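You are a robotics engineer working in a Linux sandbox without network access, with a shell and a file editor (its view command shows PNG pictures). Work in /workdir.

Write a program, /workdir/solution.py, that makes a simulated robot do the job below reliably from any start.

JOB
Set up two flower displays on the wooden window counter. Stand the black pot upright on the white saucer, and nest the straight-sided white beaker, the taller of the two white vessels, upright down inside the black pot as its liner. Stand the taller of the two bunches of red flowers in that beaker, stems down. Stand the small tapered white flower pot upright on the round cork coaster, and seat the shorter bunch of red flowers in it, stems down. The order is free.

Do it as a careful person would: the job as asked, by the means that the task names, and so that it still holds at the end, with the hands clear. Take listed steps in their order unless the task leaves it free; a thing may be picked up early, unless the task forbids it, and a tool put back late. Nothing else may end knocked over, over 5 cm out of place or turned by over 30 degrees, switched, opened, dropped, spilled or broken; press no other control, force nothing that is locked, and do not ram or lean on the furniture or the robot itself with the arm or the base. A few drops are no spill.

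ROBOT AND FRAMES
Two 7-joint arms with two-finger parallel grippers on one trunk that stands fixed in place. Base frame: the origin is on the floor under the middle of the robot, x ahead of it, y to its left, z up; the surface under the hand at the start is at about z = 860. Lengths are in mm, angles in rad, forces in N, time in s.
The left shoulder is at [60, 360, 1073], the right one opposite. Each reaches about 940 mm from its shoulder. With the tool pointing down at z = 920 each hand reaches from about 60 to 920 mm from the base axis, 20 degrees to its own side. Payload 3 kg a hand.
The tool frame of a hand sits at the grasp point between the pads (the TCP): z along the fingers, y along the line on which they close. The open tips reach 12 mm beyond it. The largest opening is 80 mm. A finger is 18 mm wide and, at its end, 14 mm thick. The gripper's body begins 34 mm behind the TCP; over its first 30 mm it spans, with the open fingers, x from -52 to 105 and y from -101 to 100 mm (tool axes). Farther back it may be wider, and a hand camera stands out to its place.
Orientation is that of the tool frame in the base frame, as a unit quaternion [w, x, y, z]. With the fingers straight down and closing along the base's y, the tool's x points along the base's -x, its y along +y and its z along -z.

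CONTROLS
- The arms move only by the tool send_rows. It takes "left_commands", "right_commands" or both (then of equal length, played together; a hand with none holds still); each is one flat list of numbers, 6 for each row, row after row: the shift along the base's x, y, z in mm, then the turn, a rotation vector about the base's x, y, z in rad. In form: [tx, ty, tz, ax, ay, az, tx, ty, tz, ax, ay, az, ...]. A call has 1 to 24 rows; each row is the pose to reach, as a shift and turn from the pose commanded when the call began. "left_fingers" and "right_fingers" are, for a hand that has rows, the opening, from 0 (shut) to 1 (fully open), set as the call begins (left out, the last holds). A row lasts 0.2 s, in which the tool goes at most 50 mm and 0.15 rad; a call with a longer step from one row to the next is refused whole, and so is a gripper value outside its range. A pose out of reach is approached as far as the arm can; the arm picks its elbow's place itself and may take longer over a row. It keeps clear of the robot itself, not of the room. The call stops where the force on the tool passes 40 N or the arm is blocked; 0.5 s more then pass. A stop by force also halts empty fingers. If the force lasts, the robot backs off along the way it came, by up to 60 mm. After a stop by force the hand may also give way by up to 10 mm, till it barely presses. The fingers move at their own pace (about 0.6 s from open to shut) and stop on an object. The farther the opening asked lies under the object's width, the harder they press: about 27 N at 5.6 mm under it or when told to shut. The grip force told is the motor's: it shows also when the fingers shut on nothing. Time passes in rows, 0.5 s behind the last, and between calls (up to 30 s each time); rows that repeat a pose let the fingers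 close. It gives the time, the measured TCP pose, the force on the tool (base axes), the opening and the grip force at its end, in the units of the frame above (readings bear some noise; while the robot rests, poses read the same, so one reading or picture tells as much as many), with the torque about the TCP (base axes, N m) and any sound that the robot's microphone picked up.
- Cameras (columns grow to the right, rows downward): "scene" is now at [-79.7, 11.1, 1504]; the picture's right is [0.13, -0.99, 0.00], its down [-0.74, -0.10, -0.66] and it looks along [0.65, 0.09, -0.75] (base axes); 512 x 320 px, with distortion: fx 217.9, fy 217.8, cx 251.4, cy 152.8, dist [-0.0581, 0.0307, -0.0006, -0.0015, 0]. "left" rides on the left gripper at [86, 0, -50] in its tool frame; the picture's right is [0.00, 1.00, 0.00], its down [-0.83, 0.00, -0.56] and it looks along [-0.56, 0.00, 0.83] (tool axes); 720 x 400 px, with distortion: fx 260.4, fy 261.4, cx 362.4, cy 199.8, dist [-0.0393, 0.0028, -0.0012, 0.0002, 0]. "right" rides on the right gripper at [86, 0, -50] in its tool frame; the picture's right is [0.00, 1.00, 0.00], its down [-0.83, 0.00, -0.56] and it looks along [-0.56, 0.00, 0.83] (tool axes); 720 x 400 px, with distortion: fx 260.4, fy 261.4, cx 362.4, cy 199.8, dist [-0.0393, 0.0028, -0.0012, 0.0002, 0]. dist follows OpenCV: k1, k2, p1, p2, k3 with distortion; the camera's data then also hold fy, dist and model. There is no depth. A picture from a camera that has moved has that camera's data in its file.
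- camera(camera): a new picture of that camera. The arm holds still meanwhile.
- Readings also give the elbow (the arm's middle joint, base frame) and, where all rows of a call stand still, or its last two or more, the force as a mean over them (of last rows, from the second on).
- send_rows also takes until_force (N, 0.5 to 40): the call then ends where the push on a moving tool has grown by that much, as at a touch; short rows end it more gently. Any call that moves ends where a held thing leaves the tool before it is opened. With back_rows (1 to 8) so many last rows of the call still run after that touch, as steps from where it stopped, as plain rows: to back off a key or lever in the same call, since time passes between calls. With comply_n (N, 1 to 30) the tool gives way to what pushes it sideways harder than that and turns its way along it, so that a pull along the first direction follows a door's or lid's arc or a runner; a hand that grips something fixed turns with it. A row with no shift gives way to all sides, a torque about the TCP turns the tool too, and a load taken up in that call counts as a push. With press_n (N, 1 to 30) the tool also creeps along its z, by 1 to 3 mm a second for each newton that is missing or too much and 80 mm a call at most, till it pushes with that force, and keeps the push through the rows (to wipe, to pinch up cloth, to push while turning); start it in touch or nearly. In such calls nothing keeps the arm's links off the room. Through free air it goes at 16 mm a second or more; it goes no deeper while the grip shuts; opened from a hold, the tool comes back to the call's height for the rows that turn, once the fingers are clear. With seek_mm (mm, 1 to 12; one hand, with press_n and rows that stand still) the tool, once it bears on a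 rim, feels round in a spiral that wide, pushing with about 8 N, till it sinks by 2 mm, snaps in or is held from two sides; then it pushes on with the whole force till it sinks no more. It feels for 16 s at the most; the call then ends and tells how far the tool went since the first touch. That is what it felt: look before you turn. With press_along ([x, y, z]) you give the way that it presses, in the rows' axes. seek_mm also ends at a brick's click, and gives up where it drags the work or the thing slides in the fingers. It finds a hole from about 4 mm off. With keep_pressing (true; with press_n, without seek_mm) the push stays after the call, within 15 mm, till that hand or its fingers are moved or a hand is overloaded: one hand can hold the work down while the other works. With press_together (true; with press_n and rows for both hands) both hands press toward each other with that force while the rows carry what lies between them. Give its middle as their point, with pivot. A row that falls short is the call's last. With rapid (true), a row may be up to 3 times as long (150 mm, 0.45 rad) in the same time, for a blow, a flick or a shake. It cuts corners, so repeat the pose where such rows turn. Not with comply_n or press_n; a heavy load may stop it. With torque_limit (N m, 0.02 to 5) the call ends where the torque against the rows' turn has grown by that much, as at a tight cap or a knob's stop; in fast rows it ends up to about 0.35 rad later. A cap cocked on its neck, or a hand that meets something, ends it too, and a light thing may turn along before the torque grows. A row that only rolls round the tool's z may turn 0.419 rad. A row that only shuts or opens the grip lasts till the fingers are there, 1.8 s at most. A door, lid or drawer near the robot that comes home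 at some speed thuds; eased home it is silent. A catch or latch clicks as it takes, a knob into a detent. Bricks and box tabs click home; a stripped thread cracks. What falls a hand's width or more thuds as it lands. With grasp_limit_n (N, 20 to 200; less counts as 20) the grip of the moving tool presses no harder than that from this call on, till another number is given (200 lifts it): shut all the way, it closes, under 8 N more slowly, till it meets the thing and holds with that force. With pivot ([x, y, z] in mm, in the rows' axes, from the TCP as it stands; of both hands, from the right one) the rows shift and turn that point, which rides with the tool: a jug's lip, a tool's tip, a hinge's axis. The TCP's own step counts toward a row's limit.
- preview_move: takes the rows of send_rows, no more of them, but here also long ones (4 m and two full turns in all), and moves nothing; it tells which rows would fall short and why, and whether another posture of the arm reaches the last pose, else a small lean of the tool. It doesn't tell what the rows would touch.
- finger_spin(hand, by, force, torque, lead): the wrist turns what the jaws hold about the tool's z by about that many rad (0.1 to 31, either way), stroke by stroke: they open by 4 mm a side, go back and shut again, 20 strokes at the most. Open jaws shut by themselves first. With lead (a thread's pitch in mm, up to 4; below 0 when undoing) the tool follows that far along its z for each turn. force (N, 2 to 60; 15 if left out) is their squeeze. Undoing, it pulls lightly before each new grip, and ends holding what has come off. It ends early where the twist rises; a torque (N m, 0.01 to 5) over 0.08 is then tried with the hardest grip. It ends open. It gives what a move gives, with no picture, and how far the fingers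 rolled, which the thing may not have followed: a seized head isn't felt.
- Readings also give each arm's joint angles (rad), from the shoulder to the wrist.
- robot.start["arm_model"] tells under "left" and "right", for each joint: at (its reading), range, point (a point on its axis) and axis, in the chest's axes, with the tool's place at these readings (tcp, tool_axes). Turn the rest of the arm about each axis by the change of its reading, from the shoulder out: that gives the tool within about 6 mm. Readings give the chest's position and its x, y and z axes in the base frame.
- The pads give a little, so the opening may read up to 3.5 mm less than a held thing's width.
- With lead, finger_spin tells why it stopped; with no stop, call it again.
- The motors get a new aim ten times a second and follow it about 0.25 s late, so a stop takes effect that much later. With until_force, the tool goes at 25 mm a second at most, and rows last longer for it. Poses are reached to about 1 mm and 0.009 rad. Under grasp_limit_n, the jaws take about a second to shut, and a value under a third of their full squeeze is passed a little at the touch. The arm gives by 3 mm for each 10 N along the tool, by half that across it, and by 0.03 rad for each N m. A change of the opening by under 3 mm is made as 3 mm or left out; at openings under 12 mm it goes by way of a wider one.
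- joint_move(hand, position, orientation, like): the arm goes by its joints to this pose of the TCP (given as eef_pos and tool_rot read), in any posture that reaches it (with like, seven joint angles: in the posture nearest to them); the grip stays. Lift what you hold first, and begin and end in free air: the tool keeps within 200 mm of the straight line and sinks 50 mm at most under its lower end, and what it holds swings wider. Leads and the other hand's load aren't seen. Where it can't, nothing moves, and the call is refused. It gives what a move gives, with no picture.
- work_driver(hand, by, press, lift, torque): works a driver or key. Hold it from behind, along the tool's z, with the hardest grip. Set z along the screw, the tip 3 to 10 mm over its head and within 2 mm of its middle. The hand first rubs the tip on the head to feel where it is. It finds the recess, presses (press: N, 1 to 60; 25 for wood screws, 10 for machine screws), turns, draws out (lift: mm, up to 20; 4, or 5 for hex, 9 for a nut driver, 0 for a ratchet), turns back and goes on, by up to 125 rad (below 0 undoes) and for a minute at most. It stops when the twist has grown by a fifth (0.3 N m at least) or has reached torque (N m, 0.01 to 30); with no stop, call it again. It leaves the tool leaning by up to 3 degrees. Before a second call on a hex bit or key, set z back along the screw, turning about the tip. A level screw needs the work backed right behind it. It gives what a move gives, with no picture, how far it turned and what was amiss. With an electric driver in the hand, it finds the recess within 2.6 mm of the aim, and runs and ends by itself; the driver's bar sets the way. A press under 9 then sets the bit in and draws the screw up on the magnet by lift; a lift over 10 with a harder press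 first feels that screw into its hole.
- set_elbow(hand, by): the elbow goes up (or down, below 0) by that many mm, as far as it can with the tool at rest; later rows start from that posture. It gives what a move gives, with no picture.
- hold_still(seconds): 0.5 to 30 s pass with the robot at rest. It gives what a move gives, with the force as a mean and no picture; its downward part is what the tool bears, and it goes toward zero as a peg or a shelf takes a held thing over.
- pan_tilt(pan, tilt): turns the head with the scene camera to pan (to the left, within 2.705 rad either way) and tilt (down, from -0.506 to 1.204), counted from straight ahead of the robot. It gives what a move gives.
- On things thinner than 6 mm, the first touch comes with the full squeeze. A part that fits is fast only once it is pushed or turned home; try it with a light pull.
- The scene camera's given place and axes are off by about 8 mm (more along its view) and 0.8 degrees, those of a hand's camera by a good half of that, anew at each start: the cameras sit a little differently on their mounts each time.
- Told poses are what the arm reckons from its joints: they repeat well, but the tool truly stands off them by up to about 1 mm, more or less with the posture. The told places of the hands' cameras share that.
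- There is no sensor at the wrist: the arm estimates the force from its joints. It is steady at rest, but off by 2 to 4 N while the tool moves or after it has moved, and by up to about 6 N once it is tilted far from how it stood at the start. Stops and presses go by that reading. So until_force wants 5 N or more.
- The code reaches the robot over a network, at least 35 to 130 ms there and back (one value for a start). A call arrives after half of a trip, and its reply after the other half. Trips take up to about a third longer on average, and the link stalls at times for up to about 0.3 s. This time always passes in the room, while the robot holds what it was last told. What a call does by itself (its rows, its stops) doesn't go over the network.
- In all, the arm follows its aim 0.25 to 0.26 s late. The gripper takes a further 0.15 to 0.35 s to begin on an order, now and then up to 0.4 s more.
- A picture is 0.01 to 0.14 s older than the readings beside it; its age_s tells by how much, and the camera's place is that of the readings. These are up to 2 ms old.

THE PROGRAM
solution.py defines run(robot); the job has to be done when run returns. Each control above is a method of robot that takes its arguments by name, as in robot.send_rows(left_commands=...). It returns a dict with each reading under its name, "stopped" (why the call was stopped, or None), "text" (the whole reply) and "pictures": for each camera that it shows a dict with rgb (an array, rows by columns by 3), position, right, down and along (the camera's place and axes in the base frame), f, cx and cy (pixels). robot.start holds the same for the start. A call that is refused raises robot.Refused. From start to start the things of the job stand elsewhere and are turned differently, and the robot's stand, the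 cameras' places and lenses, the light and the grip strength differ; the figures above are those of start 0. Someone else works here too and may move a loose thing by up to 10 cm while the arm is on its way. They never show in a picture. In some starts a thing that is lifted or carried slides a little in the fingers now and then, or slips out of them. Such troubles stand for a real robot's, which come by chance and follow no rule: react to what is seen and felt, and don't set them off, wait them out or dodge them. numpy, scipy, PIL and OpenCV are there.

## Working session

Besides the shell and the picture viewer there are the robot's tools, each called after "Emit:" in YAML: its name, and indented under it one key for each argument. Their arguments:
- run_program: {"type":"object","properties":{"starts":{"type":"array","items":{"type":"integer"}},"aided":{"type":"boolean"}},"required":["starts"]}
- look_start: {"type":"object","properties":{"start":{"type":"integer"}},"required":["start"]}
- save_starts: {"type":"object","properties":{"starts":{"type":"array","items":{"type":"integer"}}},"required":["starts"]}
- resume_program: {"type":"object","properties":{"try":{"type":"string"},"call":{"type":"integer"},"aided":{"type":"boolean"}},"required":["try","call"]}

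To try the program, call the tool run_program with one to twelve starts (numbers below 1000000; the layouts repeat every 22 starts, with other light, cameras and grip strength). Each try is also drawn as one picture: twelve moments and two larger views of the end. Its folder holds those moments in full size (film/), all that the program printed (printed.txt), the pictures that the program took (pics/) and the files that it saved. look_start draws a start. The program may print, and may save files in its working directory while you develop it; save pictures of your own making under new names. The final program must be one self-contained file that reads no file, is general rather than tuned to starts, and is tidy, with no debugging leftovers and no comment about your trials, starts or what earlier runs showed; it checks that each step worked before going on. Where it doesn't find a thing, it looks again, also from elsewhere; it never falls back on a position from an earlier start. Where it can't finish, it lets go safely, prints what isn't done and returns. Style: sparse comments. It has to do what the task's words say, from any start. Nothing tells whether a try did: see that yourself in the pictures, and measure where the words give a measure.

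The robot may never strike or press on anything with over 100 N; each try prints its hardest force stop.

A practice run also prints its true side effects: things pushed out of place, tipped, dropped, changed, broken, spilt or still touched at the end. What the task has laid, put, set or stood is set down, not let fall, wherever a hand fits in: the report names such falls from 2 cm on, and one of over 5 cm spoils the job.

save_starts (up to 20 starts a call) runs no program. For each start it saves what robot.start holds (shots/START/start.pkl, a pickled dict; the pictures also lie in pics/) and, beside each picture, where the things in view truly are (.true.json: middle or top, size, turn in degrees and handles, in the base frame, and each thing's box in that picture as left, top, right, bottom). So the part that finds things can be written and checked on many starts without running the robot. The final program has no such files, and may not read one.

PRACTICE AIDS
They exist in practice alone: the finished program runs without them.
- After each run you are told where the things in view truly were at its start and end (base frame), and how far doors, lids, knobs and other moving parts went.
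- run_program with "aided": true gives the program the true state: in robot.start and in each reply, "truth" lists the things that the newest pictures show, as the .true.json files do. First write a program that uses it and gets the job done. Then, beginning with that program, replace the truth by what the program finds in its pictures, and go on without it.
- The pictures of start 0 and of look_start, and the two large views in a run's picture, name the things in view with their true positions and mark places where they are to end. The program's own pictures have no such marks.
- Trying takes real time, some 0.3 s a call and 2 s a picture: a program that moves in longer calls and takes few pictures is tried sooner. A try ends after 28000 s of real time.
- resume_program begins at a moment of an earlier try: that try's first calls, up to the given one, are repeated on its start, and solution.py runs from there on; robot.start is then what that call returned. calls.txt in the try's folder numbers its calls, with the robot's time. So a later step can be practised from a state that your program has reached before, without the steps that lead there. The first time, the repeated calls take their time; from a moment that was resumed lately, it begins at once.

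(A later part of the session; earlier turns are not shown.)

```bash
cd /workdir; ls; ls dev dev/src runs; cat dev/src/a_geometry.py
```

```text
dev
pics
runs
shots
solution.py
start0
dev:
__pycache__
base.py
col.py
hands0.png
hands1.png
kin.py
m.png
m2.png
mont.py
o.txt
ov.py
phys.py
scenes0.png
scenes1.png
src
tplan.py

dev/src:
a_geometry.py
b_plan.py
d_motion.py

runs:
003_start2
004_start0
005_start0
006_start0
007_start0
008_start0
"""Set up two flower displays: black pot, beaker and tall bunch on the saucer; small pot and short bunch on the coaster.

The things are found by fitting their known shapes to the camera pictures. Each one is then carried by
a planned grasp and path, and every stage is checked by the grip readings and by new pictures.
Lengths are in mm, angles in rad.
"""
import cv2
import numpy as np
from scipy.spatial.transform import Rotation

TABLE = 860.0
X, Y, Z = np.eye(3)
TURN = 2 * np.pi


class Failed(Exception):
    """A stage didn't work; the job looks again and plans anew."""


def norm(v):
    return np.linalg.norm(v, axis=-1)


def unit(v):
    return v / np.maximum(norm(v), 1e-9)[..., None]


def spin(axis, angle):
    """Rotation matrices about coordinate axis 0, 1 or 2."""
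    angle = np.asarray(angle, float)
    i, j = (axis + 1) % 3, (axis + 2) % 3
    rot = np.zeros(angle.shape + (3, 3))
    rot[..., axis, axis] = 1
    rot[..., i, i] = rot[..., j, j] = np.cos(angle)
    rot[..., j, i] = np.sin(angle)
    rot[..., i, j] = -np.sin(angle)
    return rot


def turned(rot, v):
    return (rot @ np.asarray(v, float)[..., None])[..., 0]


def inverse(rot):
    return np.swapaxes(rot, -1, -2)


def from_rotvec(v):
    return Rotation.from_rotvec(v).as_matrix()


def to_rotvec(rot):
    return Rotation.from_matrix(rot).as_rotvec()


def level(heading):
    return np.stack([np.cos(heading), np.sin(heading), np.zeros_like(heading)], -1)


def tool_axes(along, closing):
    return np.stack([np.cross(closing, along), closing, along], -1)


# ---------------------------------------------------------------- the things

class Part:
    """A convex solid of revolution, given as (height, radius) rings and flattened along y by `squash`."""

    def __init__(self, colour, rings, squash=1.0):
        self.colour, self.squash = colour, squash
        self.rings = np.array(rings, float)
        steps = np.diff(self.rings, axis=0)
        slopes = np.r_[np.linspace(-np.pi / 2, np.pi / 2, 7), np.arctan2(-steps[:, 1], steps[:, 0])]
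        self.normals = np.stack([np.sin(slopes), np.cos(slopes)])
        self.support = (self.rings @ self.normals).max(0)

    def points(self, count):
        ring = level(np.arange(count) * TURN / count) * [1, self.squash, 1]
        return np.concatenate([r * ring + z * Z for z, r in self.rings])

    def distance(self, local):
        radius = np.hypot(local[..., 0], local[..., 1] / self.squash)
        return (np.stack([local[..., 2], radius], -1) @ self.normals - self.support).max(-1)


class Thing:
    """`pos` is the middle of its foot; `seat` is the height at which another thing stands on or in it."""

    def __init__(self, name, parts, seat=0.0, wall=None):
        self.name, self.parts, self.seat, self.wall = name, parts, seat, wall
        self.height = parts[-1].rings[-1, 0]
        self.radius = max(part.rings[:, 1].max() for part in parts)
        self.pos, self.rot = None, np.eye(3)

    @property
    def middle(self):
        return self.pos + self.rot[:, 2] * self.height / 2

    @property
    def lean(self):
        return np.arccos(np.clip(self.rot[2, 2], -1, 1))

    def points(self, count=24):
        return np.concatenate([part.points(count) for part in self.parts])

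    def distance(self, points):
        gap = norm(points - self.middle) - np.hypot(self.radius, self.height / 2)
        near = gap < 60
        local = (points[near] - self.pos) @ self.rot
        gap[near] = np.min([part.distance(local) for part in self.parts], 0)
        return gap


def make_things():
    things = [
        Thing("saucer", [Part("white", [(2, 42), (17, 74), (19, 74.5)])], seat=8),
        Thing("coaster", [Part("cork", [(0, 50), (6, 50)])], seat=6),
        Thing("black pot", [Part("black", [(0, 38), (42, 43.4), (85, 49)])], seat=5, wall=3),
        Thing("beaker", [Part("white", [(0, 27.5), (35, 28.3), (70, 29)])], seat=4, wall=4),
        Thing("small pot", [Part("white", [(0, 20.5), (27, 23.4), (55, 26.3)])], seat=6, wall=3),
        Thing("tall bunch", [Part("green", [(0, 18), (37, 18), (74, 18), (110, 18)]),
                             Part("red", [(108, 45), (124, 53), (145, 51), (160, 40), (170, 20)], 0.83)]),
        Thing("short bunch", [Part("green", [(0, 16), (24, 16), (48, 16)]),
                              Part("red", [(48, 32), (58, 41), (75, 41), (90, 31), (98, 16)], 0.82)]),
    ]
    return {thing.name: thing for thing in things}


STEPS = [("small pot", "coaster"), ("black pot", "saucer"), ("beaker", "black pot"),
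         ("tall bunch", "beaker"), ("short bunch", "small pot")]


class Grip:
    """A tool pose in a thing's frame, the way out of it, and the finger openings that go with it."""

    def __init__(self, pos, along, closing, back, cost, free, width, inside=False):
        self.pos, self.rot, self.back, self.cost = pos, tool_axes(along, closing), back, cost
        self.free, self.width, self.inside = free, width, inside


def grips(thing):
    found = []

    def add(pos, along, closing, *rest, **named):
        found.extend(Grip(pos, along, sign * closing, *rest, **named) for sign in (1, -1))

    for heading in np.arange(24) * TURN / 24:
        out, side = level(heading), level(heading + np.pi / 2)
        if thing.name == "black pot":
            # Pinch the wall, with the pads parallel to its slope.
            normal, up = out * 0.991 - Z * 0.13, Z * 0.991 + out * 0.13
            for lean in (0, 0.3, -0.3, 0.55, -0.55, 0.8, -0.8):
                pos = 47.3 * out + 85 * Z - (18 - 14 * abs(lean)) * up
                add(pos, side * np.sin(lean) - up * np.cos(lean), normal, 65 * up, 1.5 * lean ** 2, 28, (1.5, 9))
        elif thing.name == "beaker":
            # No finger fits between it and the black pot, so the fingers spread inside it.
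            for lean in (0, 0.25, 0.45):
                add((64 + 4 * lean) * Z, out * np.sin(lean) - Z * np.cos(lean), side, 65 * Z,
                    4 * lean ** 2, 6, (11, 25), inside=True)
        elif thing.name == "small pot":
            for lean in (0, 0.3, 0.55, 0.8):
                add(40 * Z, out * np.sin(lean) - Z * np.cos(lean), side, 75 * Z, 1.5 * lean ** 2, 80, (43, 57))
        elif thing.name == "tall bunch":
            # Its head is wider than the jaws: take it from the side, one finger under it and one on top.
            add(139 * Z - 33 * out, out, Z, -60 * out, 0, 78, (46, 66))
        elif thing.name == "short bunch":
            head = thing.parts[1].points(24) - 68 * Z
            for lean in (0, 0.25, 0.5, 0.65, 0.8, 0.92):
                along = out * np.sin(lean) - Z * np.cos(lean)
                width = np.ptp(head @ side)
                short = max(0, (head @ -along).max() - 31)
                if width < 76:
                    add(68 * Z - short * along, along, side, -70 * along,
                        2 * lean ** 2 + 0.35 * (width - 67), 80, (56, 78))
    return found


# ---------------------------------------------------------------- the arms

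LINKS = np.array([[0, 0, 0], [0, 0, 0], [0, 0, 316], [82.5, 0, 0], [-82.5, 0, 384], [0, 0, 0], [-88, 0, 207]])

# Balls (x, y, z, radius) that cover the right arm's links, by the joint whose frame carries them.
ARM_BALLS = {
    0: [(0, 0, -150, 85), (0, 0, 0, 105)],
    2: [(0, 0, -200, 70), (0, 0, -110, 65), (20, 0, -40, 65)],
    3: [(0, 45, 0, 62), (0, -45, 0, 62), (-50, 0, 60, 65)],
    4: [(0, 0, -270, 62), (0, 0, -200, 60), (0, 45, -145, 55), (0, 80, -75, 50), (0, 75, 0, 58)],
    5: [(0, 0, 0, 56), (-44, 0, 0, 50), (-88, 0, -42, 50), (-88, 0, 0, 50), (-88, 0, 40, 48)],
}
HAND_BALLS = np.array(
    [(0, 0, -130, 46)] + [(0, y, -136, 27) for y in (-74, -45, 45, 74)]
    + [(0, y, z, 21) for y in np.linspace(-82, 82, 8) for z in (-70, -97)]
    + [(x, y, -45, 11) for x in (-9, 9) for y in np.linspace(-90, 90, 13)]
    + [(-40, y, z, 14) for y in (-8, 8) for z in (-57, -75)]
    + [(92, y, -66, 21) for y in (-6, 6)] + [(40, 0, -88, 12), (62, 0, -78, 12)], float)
FINGER_BALLS = np.array([(0, 7, 4, 10), (0, 9, -5, 10), (0, 15, -15, 10), (0, 19, -27, 12)], float)


def hand_balls(pos, rot, opening=None):
    """Centres and radii of the hand at these tool poses; without an opening the fingers are left out."""
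    balls = HAND_BALLS
    if opening is not None:
        finger = FINGER_BALLS + [0, opening / 2, 0, 0]
        balls = np.concatenate([balls, finger, finger * [1, -1, 1, 1]])
    return pos[..., None, :] + balls[:, :3] @ inverse(rot), balls[:, 3]


class Arm:
    def __init__(self, start, side):
        model = start["arm_model"][side]
        self.side = side
        self.shoulder = np.add(start["chest position"], model["point"][0])
        self.sign = np.where(np.arange(7) % 2, 1, np.sign(model["axis"][0][2]))
        self.low, self.high = np.array(model["range"]).T

    def frames(self, q):
        angles = np.atleast_2d(q) * self.sign
        pos, rot = np.tile(self.shoulder, (len(angles), 1)), np.eye(3)
        frames = []
        for i in range(7):
            pos = pos + rot @ LINKS[i]
            rot = rot @ spin(1 if i % 2 else 2, angles[:, i])
            frames.append((pos, rot))
        return frames

    def tool(self, q):
        return self.frames(q)[6]

    def link_balls(self, q):
        frames = self.frames(q)
        centres = [frames[i][0][:, None] + np.array(balls)[:, :3] * [1, self.sign[0], 1] @ inverse(frames[i][1])
                   for i, balls in ARM_BALLS.items()]
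        return np.concatenate(centres, 1), np.array([b[3] for balls in ARM_BALLS.values() for b in balls], float)

    def balls(self, q, opening):
        links, hand = self.link_balls(q), hand_balls(*self.tool(q), opening)
        return np.concatenate([links[0], hand[0]], 1), np.concatenate([links[1], hand[1]])

    def postures(self, pos, rot):
        """All postures that reach these tool poses, sampled by the last joint: (pose index, joint angles)."""
        last = np.arange(self.low[6] + 0.15, self.high[6] - 0.15, 0.045) * self.sign[6]
        rot6 = rot[:, None] @ spin(2, -last)
        wrist = turned(inverse(rot6), pos[:, None] - self.shoulder) - LINKS[6]
        upper, fore = LINKS[2] + LINKS[3], LINKS[4]
        bend = (norm(wrist) ** 2 - upper @ upper - fore @ fore) / (2 * norm(upper) * norm(fore))
        index, k = np.nonzero(np.abs(bend) < 0.988)
        t4 = np.arccos(bend[index, k]) + np.arctan2(upper[0], upper[2]) - np.arctan2(fore[0], fore[2])
        v4, v6 = turned(spin(1, -t4), upper) + fore, wrist[index, k]
        sine = -v6[:, 1] / v4[:, 0]
        ok = np.abs(sine) < 1
        index, k, t4, v4, v6, sine = (a[ok] for a in (index, k, t4, v4, v6, sine))
        found = []
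        for t5 in (np.arcsin(sine), np.pi - np.arcsin(sine)):
            t6 = np.arctan2(v4[:, 0] * np.cos(t5), v4[:, 2]) - np.arctan2(v6[:, 0], v6[:, 2])
            r = rot6[index, k] @ spin(1, -t6) @ spin(2, -t5) @ spin(1, -t4)
            for s in (1, -1):
                t1, t3 = np.arctan2(s * r[:, 1, 2], s * r[:, 0, 2]), np.arctan2(s * r[:, 2, 1], -s * r[:, 2, 0])
                t2 = s * np.arccos(np.clip(r[:, 2, 2], -1, 1))
                found.append(np.stack([t1, t2, t3, t4, t5, t6, last[k]], 1) * self.sign)
        q = (np.concatenate(found) - self.low) % TURN + self.low
        ok = (self.slack(q).min(1) > 0.12) & (np.abs(q[:, [0, 2]]).max(1) < 1.9)
        return np.tile(index, 4)[ok], q[ok]

    def slack(self, q):
        return np.minimum(q - self.low, self.high - q)

    def strain(self, q):
        near_limit = np.maximum(0, 0.45 - self.slack(q)) ** 2
        stretched = np.maximum(0, 1.0 - q[..., 3]) ** 2
        return q ** 2 @ [0.15, 0, 0.5, 0, 0.08, 0, 0.02] + 6 * near_limit.sum(-1) + 6 * stretched

    def follow(self, q, pos, rot=None):
        """The postures along a straight tool move from q, or None where it leaves the arm's range."""
        p0, r0 = (a[0] for a in self.tool(q))
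        twist = np.zeros(3) if rot is None else to_rotvec(rot @ r0.T)
        count = int(max(norm(pos - p0) / 15, norm(twist) / 0.1)) + 1
        path = [np.array(q, float)]
        for share in np.arange(1, count + 1) / count:
            q, aim, aim_rot = path[-1].copy(), p0 + share * (pos - p0), from_rotvec(share * twist) @ r0
            for _ in range(12):
                frames = self.frames(q)
                p, r = (a[0] for a in frames[6])
                error = np.r_[(aim - p) / 300, to_rotvec(aim_rot @ r.T)]
                if norm(error) < 1e-3:
                    break
                axes = np.array([f[1][0, :, 1 if i % 2 else 2] for i, f in enumerate(frames)]) * self.sign[:, None]
                jac = np.c_[np.cross(axes, p - np.array([f[0][0] for f in frames])) / 300, axes]
                q += jac @ np.linalg.solve(jac.T @ jac + 5e-4 * np.eye(6), error)
            else:
                return None
            if self.slack(q).min() < 0.04 or np.abs(q - path[-1]).max() > 0.45:
                return None
            path.append(q)
```

```bash
cd /workdir; cat dev/src/b_plan.py; cat dev/src/d_motion.py
```

```text
# ---------------------------------------------------------------- planning

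MARGIN = 7.0
TRUNK = np.array([(-110, 0, z, 110) for z in (900, 1100, 1300, 1500)], float)


def joint_line(a, b):
    return np.linspace(a, b, int(np.abs(b - a).max() / 0.035) + 2)


class Plan:
    """One carry: the joint paths down to the grasp, up from it, down to the goal and away from it."""

    def __init__(self, cost, arm, grip, approach, lift, descent, retreat):
        self.cost, self.arm, self.grip = cost, arm, grip
        self.approach, self.lift, self.descent, self.retreat = approach, lift, descent, retreat


class Planner:
    def __init__(self, arms, things):
        self.arms, self.things = arms, things
        self.outward = level(np.arange(16) * TURN / 16)
        self.fence = None
        self.keep_off = None
        self.random = np.random.default_rng(0)

    def widen_fence(self, points, beyond):
        """The arms stay within a fence round these points, tight on the side of the window."""
        reach = (np.array(points) @ self.outward.T).max(0) + beyond + 250 * np.maximum(0, self.outward[:, 1] + 0.3)
        reach[self.outward[:, 0] < -0.1] += 100
        self.fence = reach if self.fence is None else np.maximum(self.fence, reach)

    def room(self, centres, radii, skip=()):
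        """The least clearance of each set of balls from the counter, the fence, the things and the other arm."""
        gap = np.minimum(centres[..., 2] - TABLE + 4, (self.fence - centres @ self.outward.T).min(-1) + 25)
        gap[centres[..., 0] < 120] = 500
        for thing in self.things.values():
            if thing.pos is not None and thing not in skip:
                gap = np.minimum(gap, thing.distance(centres))
        if self.keep_off is not None:
            spots, sizes = self.keep_off
            apart = (centres ** 2).sum(-1)[..., None] + (spots ** 2).sum(-1) - 2 * centres @ spots.T
            gap = np.minimum(gap, (np.sqrt(np.maximum(apart, 0)) - sizes).min(-1) - 20)
        return (gap - radii).min(-1)

    def hand_room(self, pos, rot, opening, touched=(), skip=()):
        """As `room`, for the hand; its fingers may touch, and its body may come close to, the things `touched`."""
        gap = self.room(*hand_balls(pos, rot, opening), skip=(*touched, *skip))
        centres, radii = hand_balls(pos, rot)
        for thing in touched:
            gap = np.minimum(gap, np.where((thing.distance(centres) - radii).min(-1) > 1, np.inf, 0))
        return gap

    def arm_room(self, arm, q, opening, touched=(), skip=(), load=None):
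        pos, rot = arm.tool(q)
        gap = np.minimum(self.room(*arm.link_balls(q), skip=skip), self.hand_room(pos, rot, opening, touched, skip))
        if load is not None:
            gap = np.minimum(gap, self.room(pos[:, None] + load @ inverse(rot), 0.0, skip=skip))
        return gap

    def ranked(self, arm, pos, rot, opening, touched=(), skip=(), near=None):
        """The best postures for each of these tool poses, as (cost, pose index, joint angles)."""
        gap = self.hand_room(pos, rot, opening, touched, skip)
        usable = np.flatnonzero(gap > MARGIN)
        index, q = arm.postures(pos[usable], rot[usable])
        if not len(q):
            return []
        index = usable[index]
        gap = np.minimum(gap[index], self.room(*arm.link_balls(q), skip=skip))
        cost = arm.strain(q) + (np.maximum(0, 35 - gap) / 16) ** 2
        if near is not None:
            cost += 0.12 * ((q - near) ** 2).sum(1)
        order = [i for i in np.argsort(cost) if gap[i] > MARGIN]
        first = np.unique(2 * index[order] + (q[order, 4] > 0), return_index=True)[1]
        return [(cost[order[i]], index[order[i]], q[order[i]]) for i in np.sort(first)]

    def clear_move(self, arm, q, shift, opening, touched=(), skip=()):
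        path = arm.follow(q, arm.tool(q)[0][0] + shift)
        if path is not None and self.arm_room(arm, path, opening, touched, skip).min() > MARGIN - 2:
            return path
        return None

    def stack(self, host):
        return [t for t in self.things.values()
                if t.pos is not None and norm((t.pos - host.pos)[:2]) < max(t.radius, host.radius) * 0.6]

    def set_down(self, arm, thing, grip, goals, host, near):
        """The best way to stand the held thing at one of the goals: (cost, descent, retreat), or None."""
        touched = [t for t in self.stack(host) if t is not thing] if host else []
        top = max([t.pos[2] + t.height for t in touched], default=TABLE)
        yaws = np.tile(spin(2, np.arange(24) * TURN / 24), (len(goals), 1, 1))
        feet = np.repeat(goals, 24, 0)
        options = self.ranked(arm, feet + yaws @ grip.pos, yaws @ grip.rot, grip.free, touched, [thing], near)
        for cost, i, q in options[:10]:
            rise = max(40, top + 22 - feet[i, 2])
            up = self.clear_move(arm, q, rise * Z, grip.free, touched, [thing])
            away = self.clear_move(arm, q, yaws[i] @ grip.back, grip.free, touched, [thing])
            if up is not None and away is not None:
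                return cost, up[::-1], away
        return None

    def carry(self, thing, goals, host, penalty):
        """The cheapest plan to take the thing and stand it at one of the goals, or None."""
        choices = grips(thing)
        pos = thing.pos + np.array([g.pos for g in choices]) @ thing.rot.T
        rot = thing.rot @ np.array([g.rot for g in choices])
        touched = self.stack(thing)
        picks = [(cost + choices[i].cost + penalty(arm, pos[i], rot[i]), arm, choices[i], q)
                 for arm in self.arms.values()
                 for cost, i, q in self.ranked(arm, pos, rot, choices[0].free, touched)]
        picks.sort(key=lambda pick: pick[0])
        rise = max([50] + [t.pos[2] + t.height + 22 - thing.pos[2] for t in touched if t is not thing])
        best = None
        for count, (cost, arm, grip, q) in enumerate(picks[:300]):
            if best and (cost > best.cost - 0.3 or count > 60):
                break
            drop = self.set_down(arm, thing, grip, goals, host, q)
            if drop is None or (best and cost + drop[0] > best.cost):
                continue
            away = self.clear_move(arm, q, thing.rot @ grip.back, grip.free, touched)
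            lift = self.clear_move(arm, q, rise * Z, grip.free, [t for t in touched if t is not thing], [thing])
            if away is not None and lift is not None:
                best = Plan(cost + drop[0], arm, grip, away[::-1], lift, *drop[1:])
        return best

    def route(self, arm, start, goal, opening, held=None):
        """Joint waypoints from start to goal along which the arm and the held thing stay clear, or None."""
        load, skip = None, ()
        ends, start_rot = arm.tool(np.array([start, goal]))
        if held:
            load, skip = (held.pos + held.points(12) @ held.rot.T - ends[0]) @ start_rot[0], (held,)
        spare = 0.75 * self.arm_room(arm, np.array([start, goal]), opening, skip=skip, load=load) - 1

        def free(a, b):
            q = joint_line(a, b)
            need = np.minimum(22, (spare + 0.15 * norm(arm.tool(q)[0][:, None] - ends)).min(1))
            return (self.arm_room(arm, q, opening, skip=skip, load=load) > need).all()

        def raised(q, pos):
            found = [q]
            for rise in (45, 100, 170, 250):
                inward = unit((arm.shoulder - pos) * [1, 1, 0]) * rise * (0.5 if q[3] < 1.5 else 0)
                path = arm.follow(q, pos + rise * Z + inward)
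                if path is not None and free(q, path[-1]):
                    found.append(path[-1])
            return found

        if free(start, goal):
            return [goal]
        firsts, lasts = raised(start, ends[0]), raised(goal, ends[1])
        pairs = sorted(np.ndindex(len(firsts), len(lasts)), key=lambda p: (max(p), sum(p)))
        for i, j in pairs:
            if free(firsts[i], lasts[j]):
                return [firsts[i], lasts[j], goal]
        for trial in range(400):
            i, j = pairs[self.random.integers(len(pairs))]
            via = (firsts[i] + lasts[j]) / 2 + self.random.normal(0, 0.2 + trial / 600, 7)
            if arm.slack(via).min() > 0.15 and free(firsts[i], via) and free(via, lasts[j]):
                return [firsts[i], via, lasts[j], goal]
        return None

    def viewpoints(self, arm, mount, point, near, slopes, distances, blockers=None, shun=None):
        """Postures from which the hand's camera sees the point, the best first."""
        heading, slope, far, sign = (a.ravel() for a in np.meshgrid(
            np.arange(16) * TURN / 16, slopes, distances, (1, -1), indexing="ij"))
        along = level(heading) * np.cos(slope)[:, None] - Z * np.sin(slope)[:, None]
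        right = level(heading + np.pi / 2) * sign[:, None]
        rot = np.stack([right, np.cross(along, right), along], -1) @ mount[1].T
        eye = point - along * far[:, None]
        pos = eye - rot @ mount[0]
        sight = point - along[:, None] * (far[:, None] * np.linspace(0.2, 1, 12))[..., None]
        open_by = np.min([t.distance(sight).min(1) for t in self.things.values()
                          if t.pos is not None and norm((t.pos - point)[:2]) > 45], 0, initial=100)
        if blockers is not None:
            open_by = np.minimum(open_by, (norm(sight[:, :, None] - blockers[0]) - blockers[1]).min((1, 2)))
        extra = (np.maximum(0, 40 - open_by) / 20) ** 2 + 4 * (slope - slopes[0]) ** 2 + np.abs(far - distances[0]) / 100
        extra += (np.maximum(0, 60 - self.hand_room(pos, rot, 80)) / 15) ** 2
        for other in shun or ():
            extra += 4 * (norm(eye - other) < 130)
        options = [(cost + extra[i], q) for cost, i, q in self.ranked(arm, pos, rot, 80, near=near)]
        return [q for _, q in sorted(options, key=lambda option: option[0])]


# ---------------------------------------------------------------- moving

PARKED = np.array([0.1, -0.45, 0.0, 2.0, 0.0, 1.55, 0.1])


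class Hands:
    """The robot's controls, with the readings, the commanded poses and the held thing kept up to date."""

    def __init__(self, robot, arms, planner):
        self.robot, self.arms, self.planner = robot, arms, planner
        self.state = dict(robot.start)
        self.aim = {arm: self.tool(arm) for arm in arms.values()}
        self.held, self.holder, self.in_hand = None, None, None

    def call(self, control, **args):
        reply = getattr(self.robot, control)(**args)
        self.state.update(reply)
        if self.held:
            pos, rot = self.tool(self.holder)
            self.held.pos, self.held.rot = pos + rot @ self.in_hand[0], rot @ self.in_hand[1]
        return reply

    def other(self, arm):
        return self.arms["left" if arm.side == "right" else "right"]

    def joints(self, arm):
        return np.array(self.state[arm.side + "_joint angles"], float)

    def opening(self, arm):
        return self.state[arm.side + "_gripper_width"]

    def tool(self, arm):
        rot = Rotation.from_quat(np.roll(self.state[arm.side + "_tool_rot"], -1)).as_matrix()
        return np.array(self.state[arm.side + "_eef_pos"], float), rot

    def balls(self, arm):
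        centres, radii = arm.balls(self.joints(arm), self.opening(arm))
        return centres[0], radii

    def hold(self, arm, thing):
        pos, rot = self.tool(arm)
        self.held, self.holder, self.in_hand = thing, arm, ((thing.pos - pos) @ rot, rot.T @ thing.rot)

    def fingers(self, arm, opening):
        self.call("send_rows", **{arm.side + "_commands": [0.0] * 6, arm.side + "_fingers": opening / 80})
        return self.opening(arm)

    def line(self, arm, pos, rot=None, step=12.0, force=None):
        """Move the tool straight to the pose; returns why it stopped on the way, or None."""
        start, start_rot = self.aim[arm]
        rot = start_rot if rot is None else rot
        move = np.r_[pos - start, to_rotvec(rot @ start_rot.T)]
        count = int(max(norm(move[:3]) / step, norm(move[3:]) / 0.07)) + 1
        guard = {"until_force": force} if force else {}
        for done in range(0, count, 24):
            rows = np.arange(1, min(24, count - done) + 1)[:, None] * move / count
            stopped = self.call("send_rows", **{arm.side + "_commands": rows.ravel().tolist()}, **guard)["stopped"]
            if stopped:
                self.aim[arm] = self.tool(arm)
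                return stopped
        self.aim[arm] = (pos, rot)
        if norm(self.tool(arm)[0] - pos) > 6:
            self.aim[arm] = self.tool(arm)
            return "it fell short"
        return None

    def keep_off(self, arm, postures=()):
        """Have the planner keep clear of the trunk and of this arm, as it stands and in these postures."""
        q = np.array([self.joints(arm), *postures])
        centres, radii = arm.link_balls(q)
        pos, rot = arm.tool(q)
        hand = np.array([(0, -60, -75, 55), (0, 60, -75, 55), (0, 0, -20, 62), (70, 0, -70, 45), (0, 0, -130, 60)])
        centres = np.concatenate([centres, pos[:, None] + hand[:, :3] @ inverse(rot)], 1).reshape(-1, 3)
        radii = np.tile(np.r_[radii, hand[:, 3]], len(q))
        self.planner.keep_off = np.r_[centres, TRUNK[:, :3]], np.r_[radii, TRUNK[:, 3]]

    def go(self, arm, goal):
        """Move by the joints to this posture, round whatever is in the way."""
        self.keep_off(self.other(arm))
        q = self.joints(arm)
        route = self.planner.route(arm, q, goal, self.opening(arm), self.held if arm is self.holder else None)
        if route is None:
            raise Failed(f"no free way for the {arm.side} arm")
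        for waypoint in route:
            for q in np.linspace(q, waypoint, int(np.ceil((np.abs(waypoint - q).max() - 0.02) / 0.8)) + 1)[1:]:
                pos, rot = (a[0] for a in arm.tool(q))
                quat = np.roll(Rotation.from_matrix(rot).as_quat(), 1)
                stopped = self.call("joint_move", hand=arm.side, position=pos.tolist(), orientation=quat.tolist(),
                                    like=q.tolist())["stopped"]
                self.aim[arm] = self.tool(arm) if stopped else (pos, rot)
                if stopped:
                    raise Failed(stopped)

    def park(self, arm):
        self.go(arm, PARKED)
```

```bash
cd /workdir; cat dev/phys.py; cat dev/base.py; cat dev/tplan.py; cat dev/mont.py
```

```text
import sys; sys.path.insert(0,'/workdir/dev')
import base
NM={'pot':'black pot','small':'small pot','tall':'tall bunch','short':'short bunch'}
def run(robot):
    np.set_printoptions(precision=2,suppress=True,linewidth=170)
    arms={h:Arm(robot.start,h) for h in('left','right')}; th=make_things(); P=Planner(arms,th); H=Hands(robot,arms,P)
    oc=H.call; TR={}
    def call(c,**a):
        r=oc(c,**a)
        if r.get('stopped'): print('      STOP',c,r['stopped'])
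        for n,t in base.things(r.get('truth') or []).items(): TR[NM.get(n,n)]=t
        return r
    H.call=call
    for n,t in base.things(robot.start['truth']).items(): TR[NM.get(n,n)]=t
    def sync():
        for n,t in TR.items():
            o=th[n]
            if o is not H.held: o.pos=np.array(t['centre'],float)-o.height/2*Z; o.rot=spin(2,np.radians(t['yaw']))
    def say(tag,a,n):
        t=TR[n]; print('   ',tag,'t',H.state['clock'],'w',H.opening(a),'F',H.state[a.side+'_wrist_force'],'true',t['centre'],t['yaw'],'tilt',t['tilt'],'err',(t['centre']-th[n].middle).round(0))
    sync(); P.widen_fence([t.pos for t in th.values()]+[a.shoulder for a in arms.values()],160)
    for a in arms.values(): H.park(a)
    for n,h in STEPS:
        sync(); o,host=th[n],th[h]; P.keep_off=None
        p=P.carry(o,(host.pos+host.seat*Z)[None],host,lambda *a:0)
        if p is None: print(n,'NO PLAN'); continue
        a,g=p.arm,p.grip; print(n,a.side,'cost %.1f lean %.0f'%(p.cost,np.degrees(np.arccos(-g.rot[2,2]))))
        try:
            H.park(H.other(a)); H.fingers(a,g.free); H.go(a,p.approach[0]); say('pre',a,n); print('      dq',H.joints(a)-p.approach[0]); sync()
            pos,rot=o.pos+o.rot@g.pos,o.rot@g.rot
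            H.line(a,pos+o.rot@g.back,rot); H.line(a,pos,force=12); say('at',a,n); print('      dq',H.joints(a)-p.approach[-1])
            H.fingers(a,30 if g.inside else 0); say('shut',a,n); H.hold(a,o)
            H.line(a,pos+50*Z); say('up',a,n); call('camera',camera=a.side)
            H.go(a,p.descent[0]); say('hover',a,n); sync()
            t=TR[n]; err=np.array(t['centre'])-o.middle
            tp=H.aim[a][0]; goal=tp+(host.pos+host.seat*Z-o.pos-err)
            H.line(a,np.r_[goal[:2],tp[2]]); H.line(a,goal+14*Z,force=10); say('low',a,n)
            H.line(a,goal-4*Z,step=2,force=6); say('down',a,n); print('      above goal',H.tool(a)[0]-goal,'dq',H.joints(a)-p.descent[-1]); call('camera',camera=a.side)
            H.held=None; H.fingers(a,g.free); say('open',a,n)
            pos,rot=H.aim[a]; H.line(a,pos+rot@g.rot.T@g.back); say('away',a,n)
        except Failed as e:
            print('FAILED',e); say('fail',a,n); H.held=None; return
    for a in arms.values(): H.park(a)
import numpy as np, cv2, pickle, json
from scipy.spatial.transform import Rotation as Rot
def unit(v):
    v=np.asarray(v,float); return v/np.linalg.norm(v)
def quat2R(q): return Rot.from_quat([q[1],q[2],q[3],q[0]]).as_matrix()
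def R2quat(R):
    x,y,z,w=Rot.from_matrix(R).as_quat(); return [float(w),float(x),float(y),float(z)]
DOWN=np.diag([-1.,1,-1])
def toolR(yaw,tilt,roll=0):
    """yaw: heading; tilt: lean of fingers from straight down toward the heading; roll about tool z"""
    return Rot.from_euler('z',yaw).as_matrix()@Rot.from_euler('y',-tilt).as_matrix()@DOWN@Rot.from_euler('z',roll).as_matrix()
class Bot:
    def __init__(s,robot): s.r=robot; s.st=dict(robot.start); s.truth=robot.start.get('truth')
    def up(s,r):
        s.st.update(r)
        if r.get('truth'): s.truth=r['truth']
        return r
    def pose(s,h): return np.array(s.st[h+'_eef_pos'],float),quat2R(s.st[h+'_tool_rot'])
    def move(s,h,p,R=None,step=40,rstep=0.12,fingers=None,**kw):
        p0,R0=s.pose(h); p=np.asarray(p,float)
        if R is None: R=R0
        rv=Rot.from_matrix(R@R0.T).as_rotvec(); d=p-p0
        n=int(max(1,np.ceil(np.linalg.norm(d)/step),np.ceil(np.linalg.norm(rv)/rstep)))
        done=0
        while done<n:
            k=min(24,n-done)
            rows=[np.r_[d*(i+1)/n,rv*(i+1)/n] for i in range(k)]
            a={h+'_commands':[float(x) for x in np.ravel(rows)]}
            if fingers is not None: a[h+'_fingers']=fingers
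            r=s.up(s.r.send_rows(**a,**kw)); done+=k
            if r['stopped']: print('STOP',r['stopped']); break
        return r
    def grip(s,h,w,**kw):
        return s.up(s.r.send_rows(**{h+'_commands':[0.]*6,h+'_fingers':float(w/80)},**kw))
    def jm(s,h,p,R,like=None):
        kw={} if like is None else {'like':[float(x) for x in like]}
        return s.up(s.r.joint_move(hand=h,position=[float(x) for x in p],orientation=R2quat(R),**kw))
    def cam(s,c): return s.up(s.r.camera(camera=c))['pictures'][c]
    def show(s,h,tag=''):
        p,R=s.pose(h); print(tag,h,p,'z',R[:,2].round(2),'F',s.st[h+'_wrist_force'],'M',s.st[h+'_moment'],'w',s.st[h+'_gripper_width'],s.st[h+'_finger_force'],s.st[h+'_joint angles'],'t',s.st['clock'])
def loadpic(f):
    f=f[:-4] if f.endswith('.png') else f
    p={k:(np.array(v) if isinstance(v,list) else v) for k,v in json.load(open(f+'.json')).items()}
    p['rgb']=cv2.imread(f+'.png')[:,:,::-1].copy(); return p
def project(pic,P):
    d=np.asarray(P,float)-pic['position']
    z=d@pic['along']; x=d@pic['right']/z; y=d@pic['down']/z
    k1,k2,p1,p2,k3=pic['dist']; r2=x*x+y*y; g=1+r2*(k1+r2*(k2+r2*k3))
    u=x*g+2*p1*x*y+p2*(r2+2*x*x); v=y*g+p1*(r2+2*y*y)+2*p2*x*y
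    return np.stack([pic['f']*u+pic['cx'],pic['fy']*v+pic['cy']],-1)
def rect(pic,o,a,b,ra,rb,s=4,grid=10):
    A,B=np.meshgrid(np.arange(ra[0],ra[1],1/s),np.arange(rb[1],rb[0],-1/s))
    uv=project(pic,np.asarray(o)+A[...,None]*np.asarray(a)+B[...,None]*np.asarray(b)).astype(np.float32)
    im=cv2.remap(pic['rgb'],uv[...,0],uv[...,1],cv2.INTER_CUBIC)[:,:,::-1].copy()
    ov=im.copy()
    if grid:
      for x in range(int(np.ceil(ra[0]/grid))*grid,int(ra[1]),grid):
        X=int((x-ra[0])*s); cv2.line(ov,(X,0),(X,im.shape[0]),(255,255,0),1)
      for y in range(int(np.ceil(rb[0]/grid))*grid,int(rb[1]),grid):
        Y=int((rb[1]-y)*s); cv2.line(ov,(0,Y),(im.shape[1],Y),(255,255,0),1)
      im=cv2.addWeighted(im,.7,ov,.3,0)
      for x in range(int(np.ceil(ra[0]/grid/2))*grid*2,int(ra[1]),grid*2): cv2.putText(im,str(x),(int((x-ra[0])*s)-8,10),0,.35,(255,0,0),1)
      for y in range(int(np.ceil(rb[0]/grid/2))*grid*2,int(rb[1]),grid*2): cv2.putText(im,str(y),(0,int((rb[1]-y)*s)+3),0,.35,(255,0,0),1)
    return im
def side(pic,c,ra=(-70,70),rb=(-10,190),s=4):
    c=np.array([c[0],c[1],860.]); d=c-pic['position']; d[2]=0; d=unit(d)
    return rect(pic,c,[d[1],-d[0],0],[0,0,1],ra,rb,s)
KEYS={'pot':100,'saucer':150,'beaker':58,'tall':108,'small':54,'coaster':100,'short':84}
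def things(truth):
    o={}
    for t in truth:
        if 'centre' not in t: continue
        n=t['name']; m=max(t['size'])
        if n=='flower pot': n='pot' if m>80 else 'small'
        if n=='bunch of flowers': n='tall' if m>135 else 'short'
        o[n]=t
    return o
def tell(b,n,cam='scene'):
    b.cam(cam); t=things(b.truth).get(n)
    print('   truth',n,None if t is None else (t['centre'],t['yaw'],t['tilt'],t['foot_top_z'],t['size']))
    return t
import sys,pickle,time,json; sys.path.insert(0,'/workdir/dev')
import base
for f in('a_geometry','b_plan'): exec(open(f'/workdir/dev/src/{f}.py').read())
NM={'pot':'black pot','small':'small pot','tall':'tall bunch','short':'short bunch'}
np.set_printoptions(precision=2,suppress=True,linewidth=170)
for s in map(int,sys.argv[1:]):
    st=pickle.load(open(f'/workdir/shots/{s}/start.pkl','rb')); T={}
    for c in('scene','left','right'): T.update(base.things(json.load(open(f'/workdir/shots/{s}/pics/000_{c}.true.json'))['things']))
    th=make_things(); arms={h:Arm(st,h) for h in('left','right')}
    for n,t in T.items():
        o=th[NM.get(n,n)]; o.pos=np.array([*t['centre'][:2],860.]); o.rot=spin(2,np.radians(t['yaw']))
    P=Planner(arms,th); P.widen_fence([t.pos for t in th.values()]+[a.shoulder for a in arms.values()],160)
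    print('start',s)
    for n,h in STEPS:
        t0=time.time(); o,H=th[n],th[h]; goal=H.pos+H.seat*Z
        p=P.carry(o,goal[None],H,lambda *a:0)
        if p is None: print('  ',n,'NO PLAN'); o.pos=goal; continue
        a=p.arm; r0=P.route(a,np.array(st[a.side+'_joint angles']),p.approach[0],p.grip.free)
        o.pos=o.pos+a.tool(p.lift[-1])[0][0]-a.tool(p.lift[0])[0][0]
        r1=P.route(a,p.lift[-1],p.descent[0],p.grip.free,o)
        o.pos=goal; o.rot=a.tool(p.descent[-1])[1][0]@p.grip.rot.T
        print('  %-11s %-5s c%.1f g%.1f lean %2.0f'%(n,a.side,p.cost,p.grip.cost,np.degrees(np.arccos(-p.grip.rot[2,2]))),p.approach[-1].round(1),p.descent[-1].round(1),r0 and len(r0),r1 and len(r1),'%.1fs'%(time.time()-t0))
import sys,cv2,numpy as np,glob,os
# usage: mont.py out cols scale rundir name...
out,cols,sc,d=sys.argv[1],int(sys.argv[2]),float(sys.argv[3]),sys.argv[4]
ims=[]
for n in sys.argv[5:]:
    for f in sorted(glob.glob(f'{d}/pics/{n}*.png')):
        im=cv2.imread(f); im=cv2.resize(im,(int(720*sc),int(400*sc)),interpolation=cv2.INTER_AREA)
        cv2.putText(im,os.path.basename(f)[:-4],(3,14),0,0.45,(0,255,255),1); ims.append(im)
while len(ims)%cols: ims.append(np.zeros_like(ims[0]))
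cv2.imwrite(out,np.vstack([np.hstack(ims[i:i+cols]) for i in range(0,len(ims),cols)]))
```

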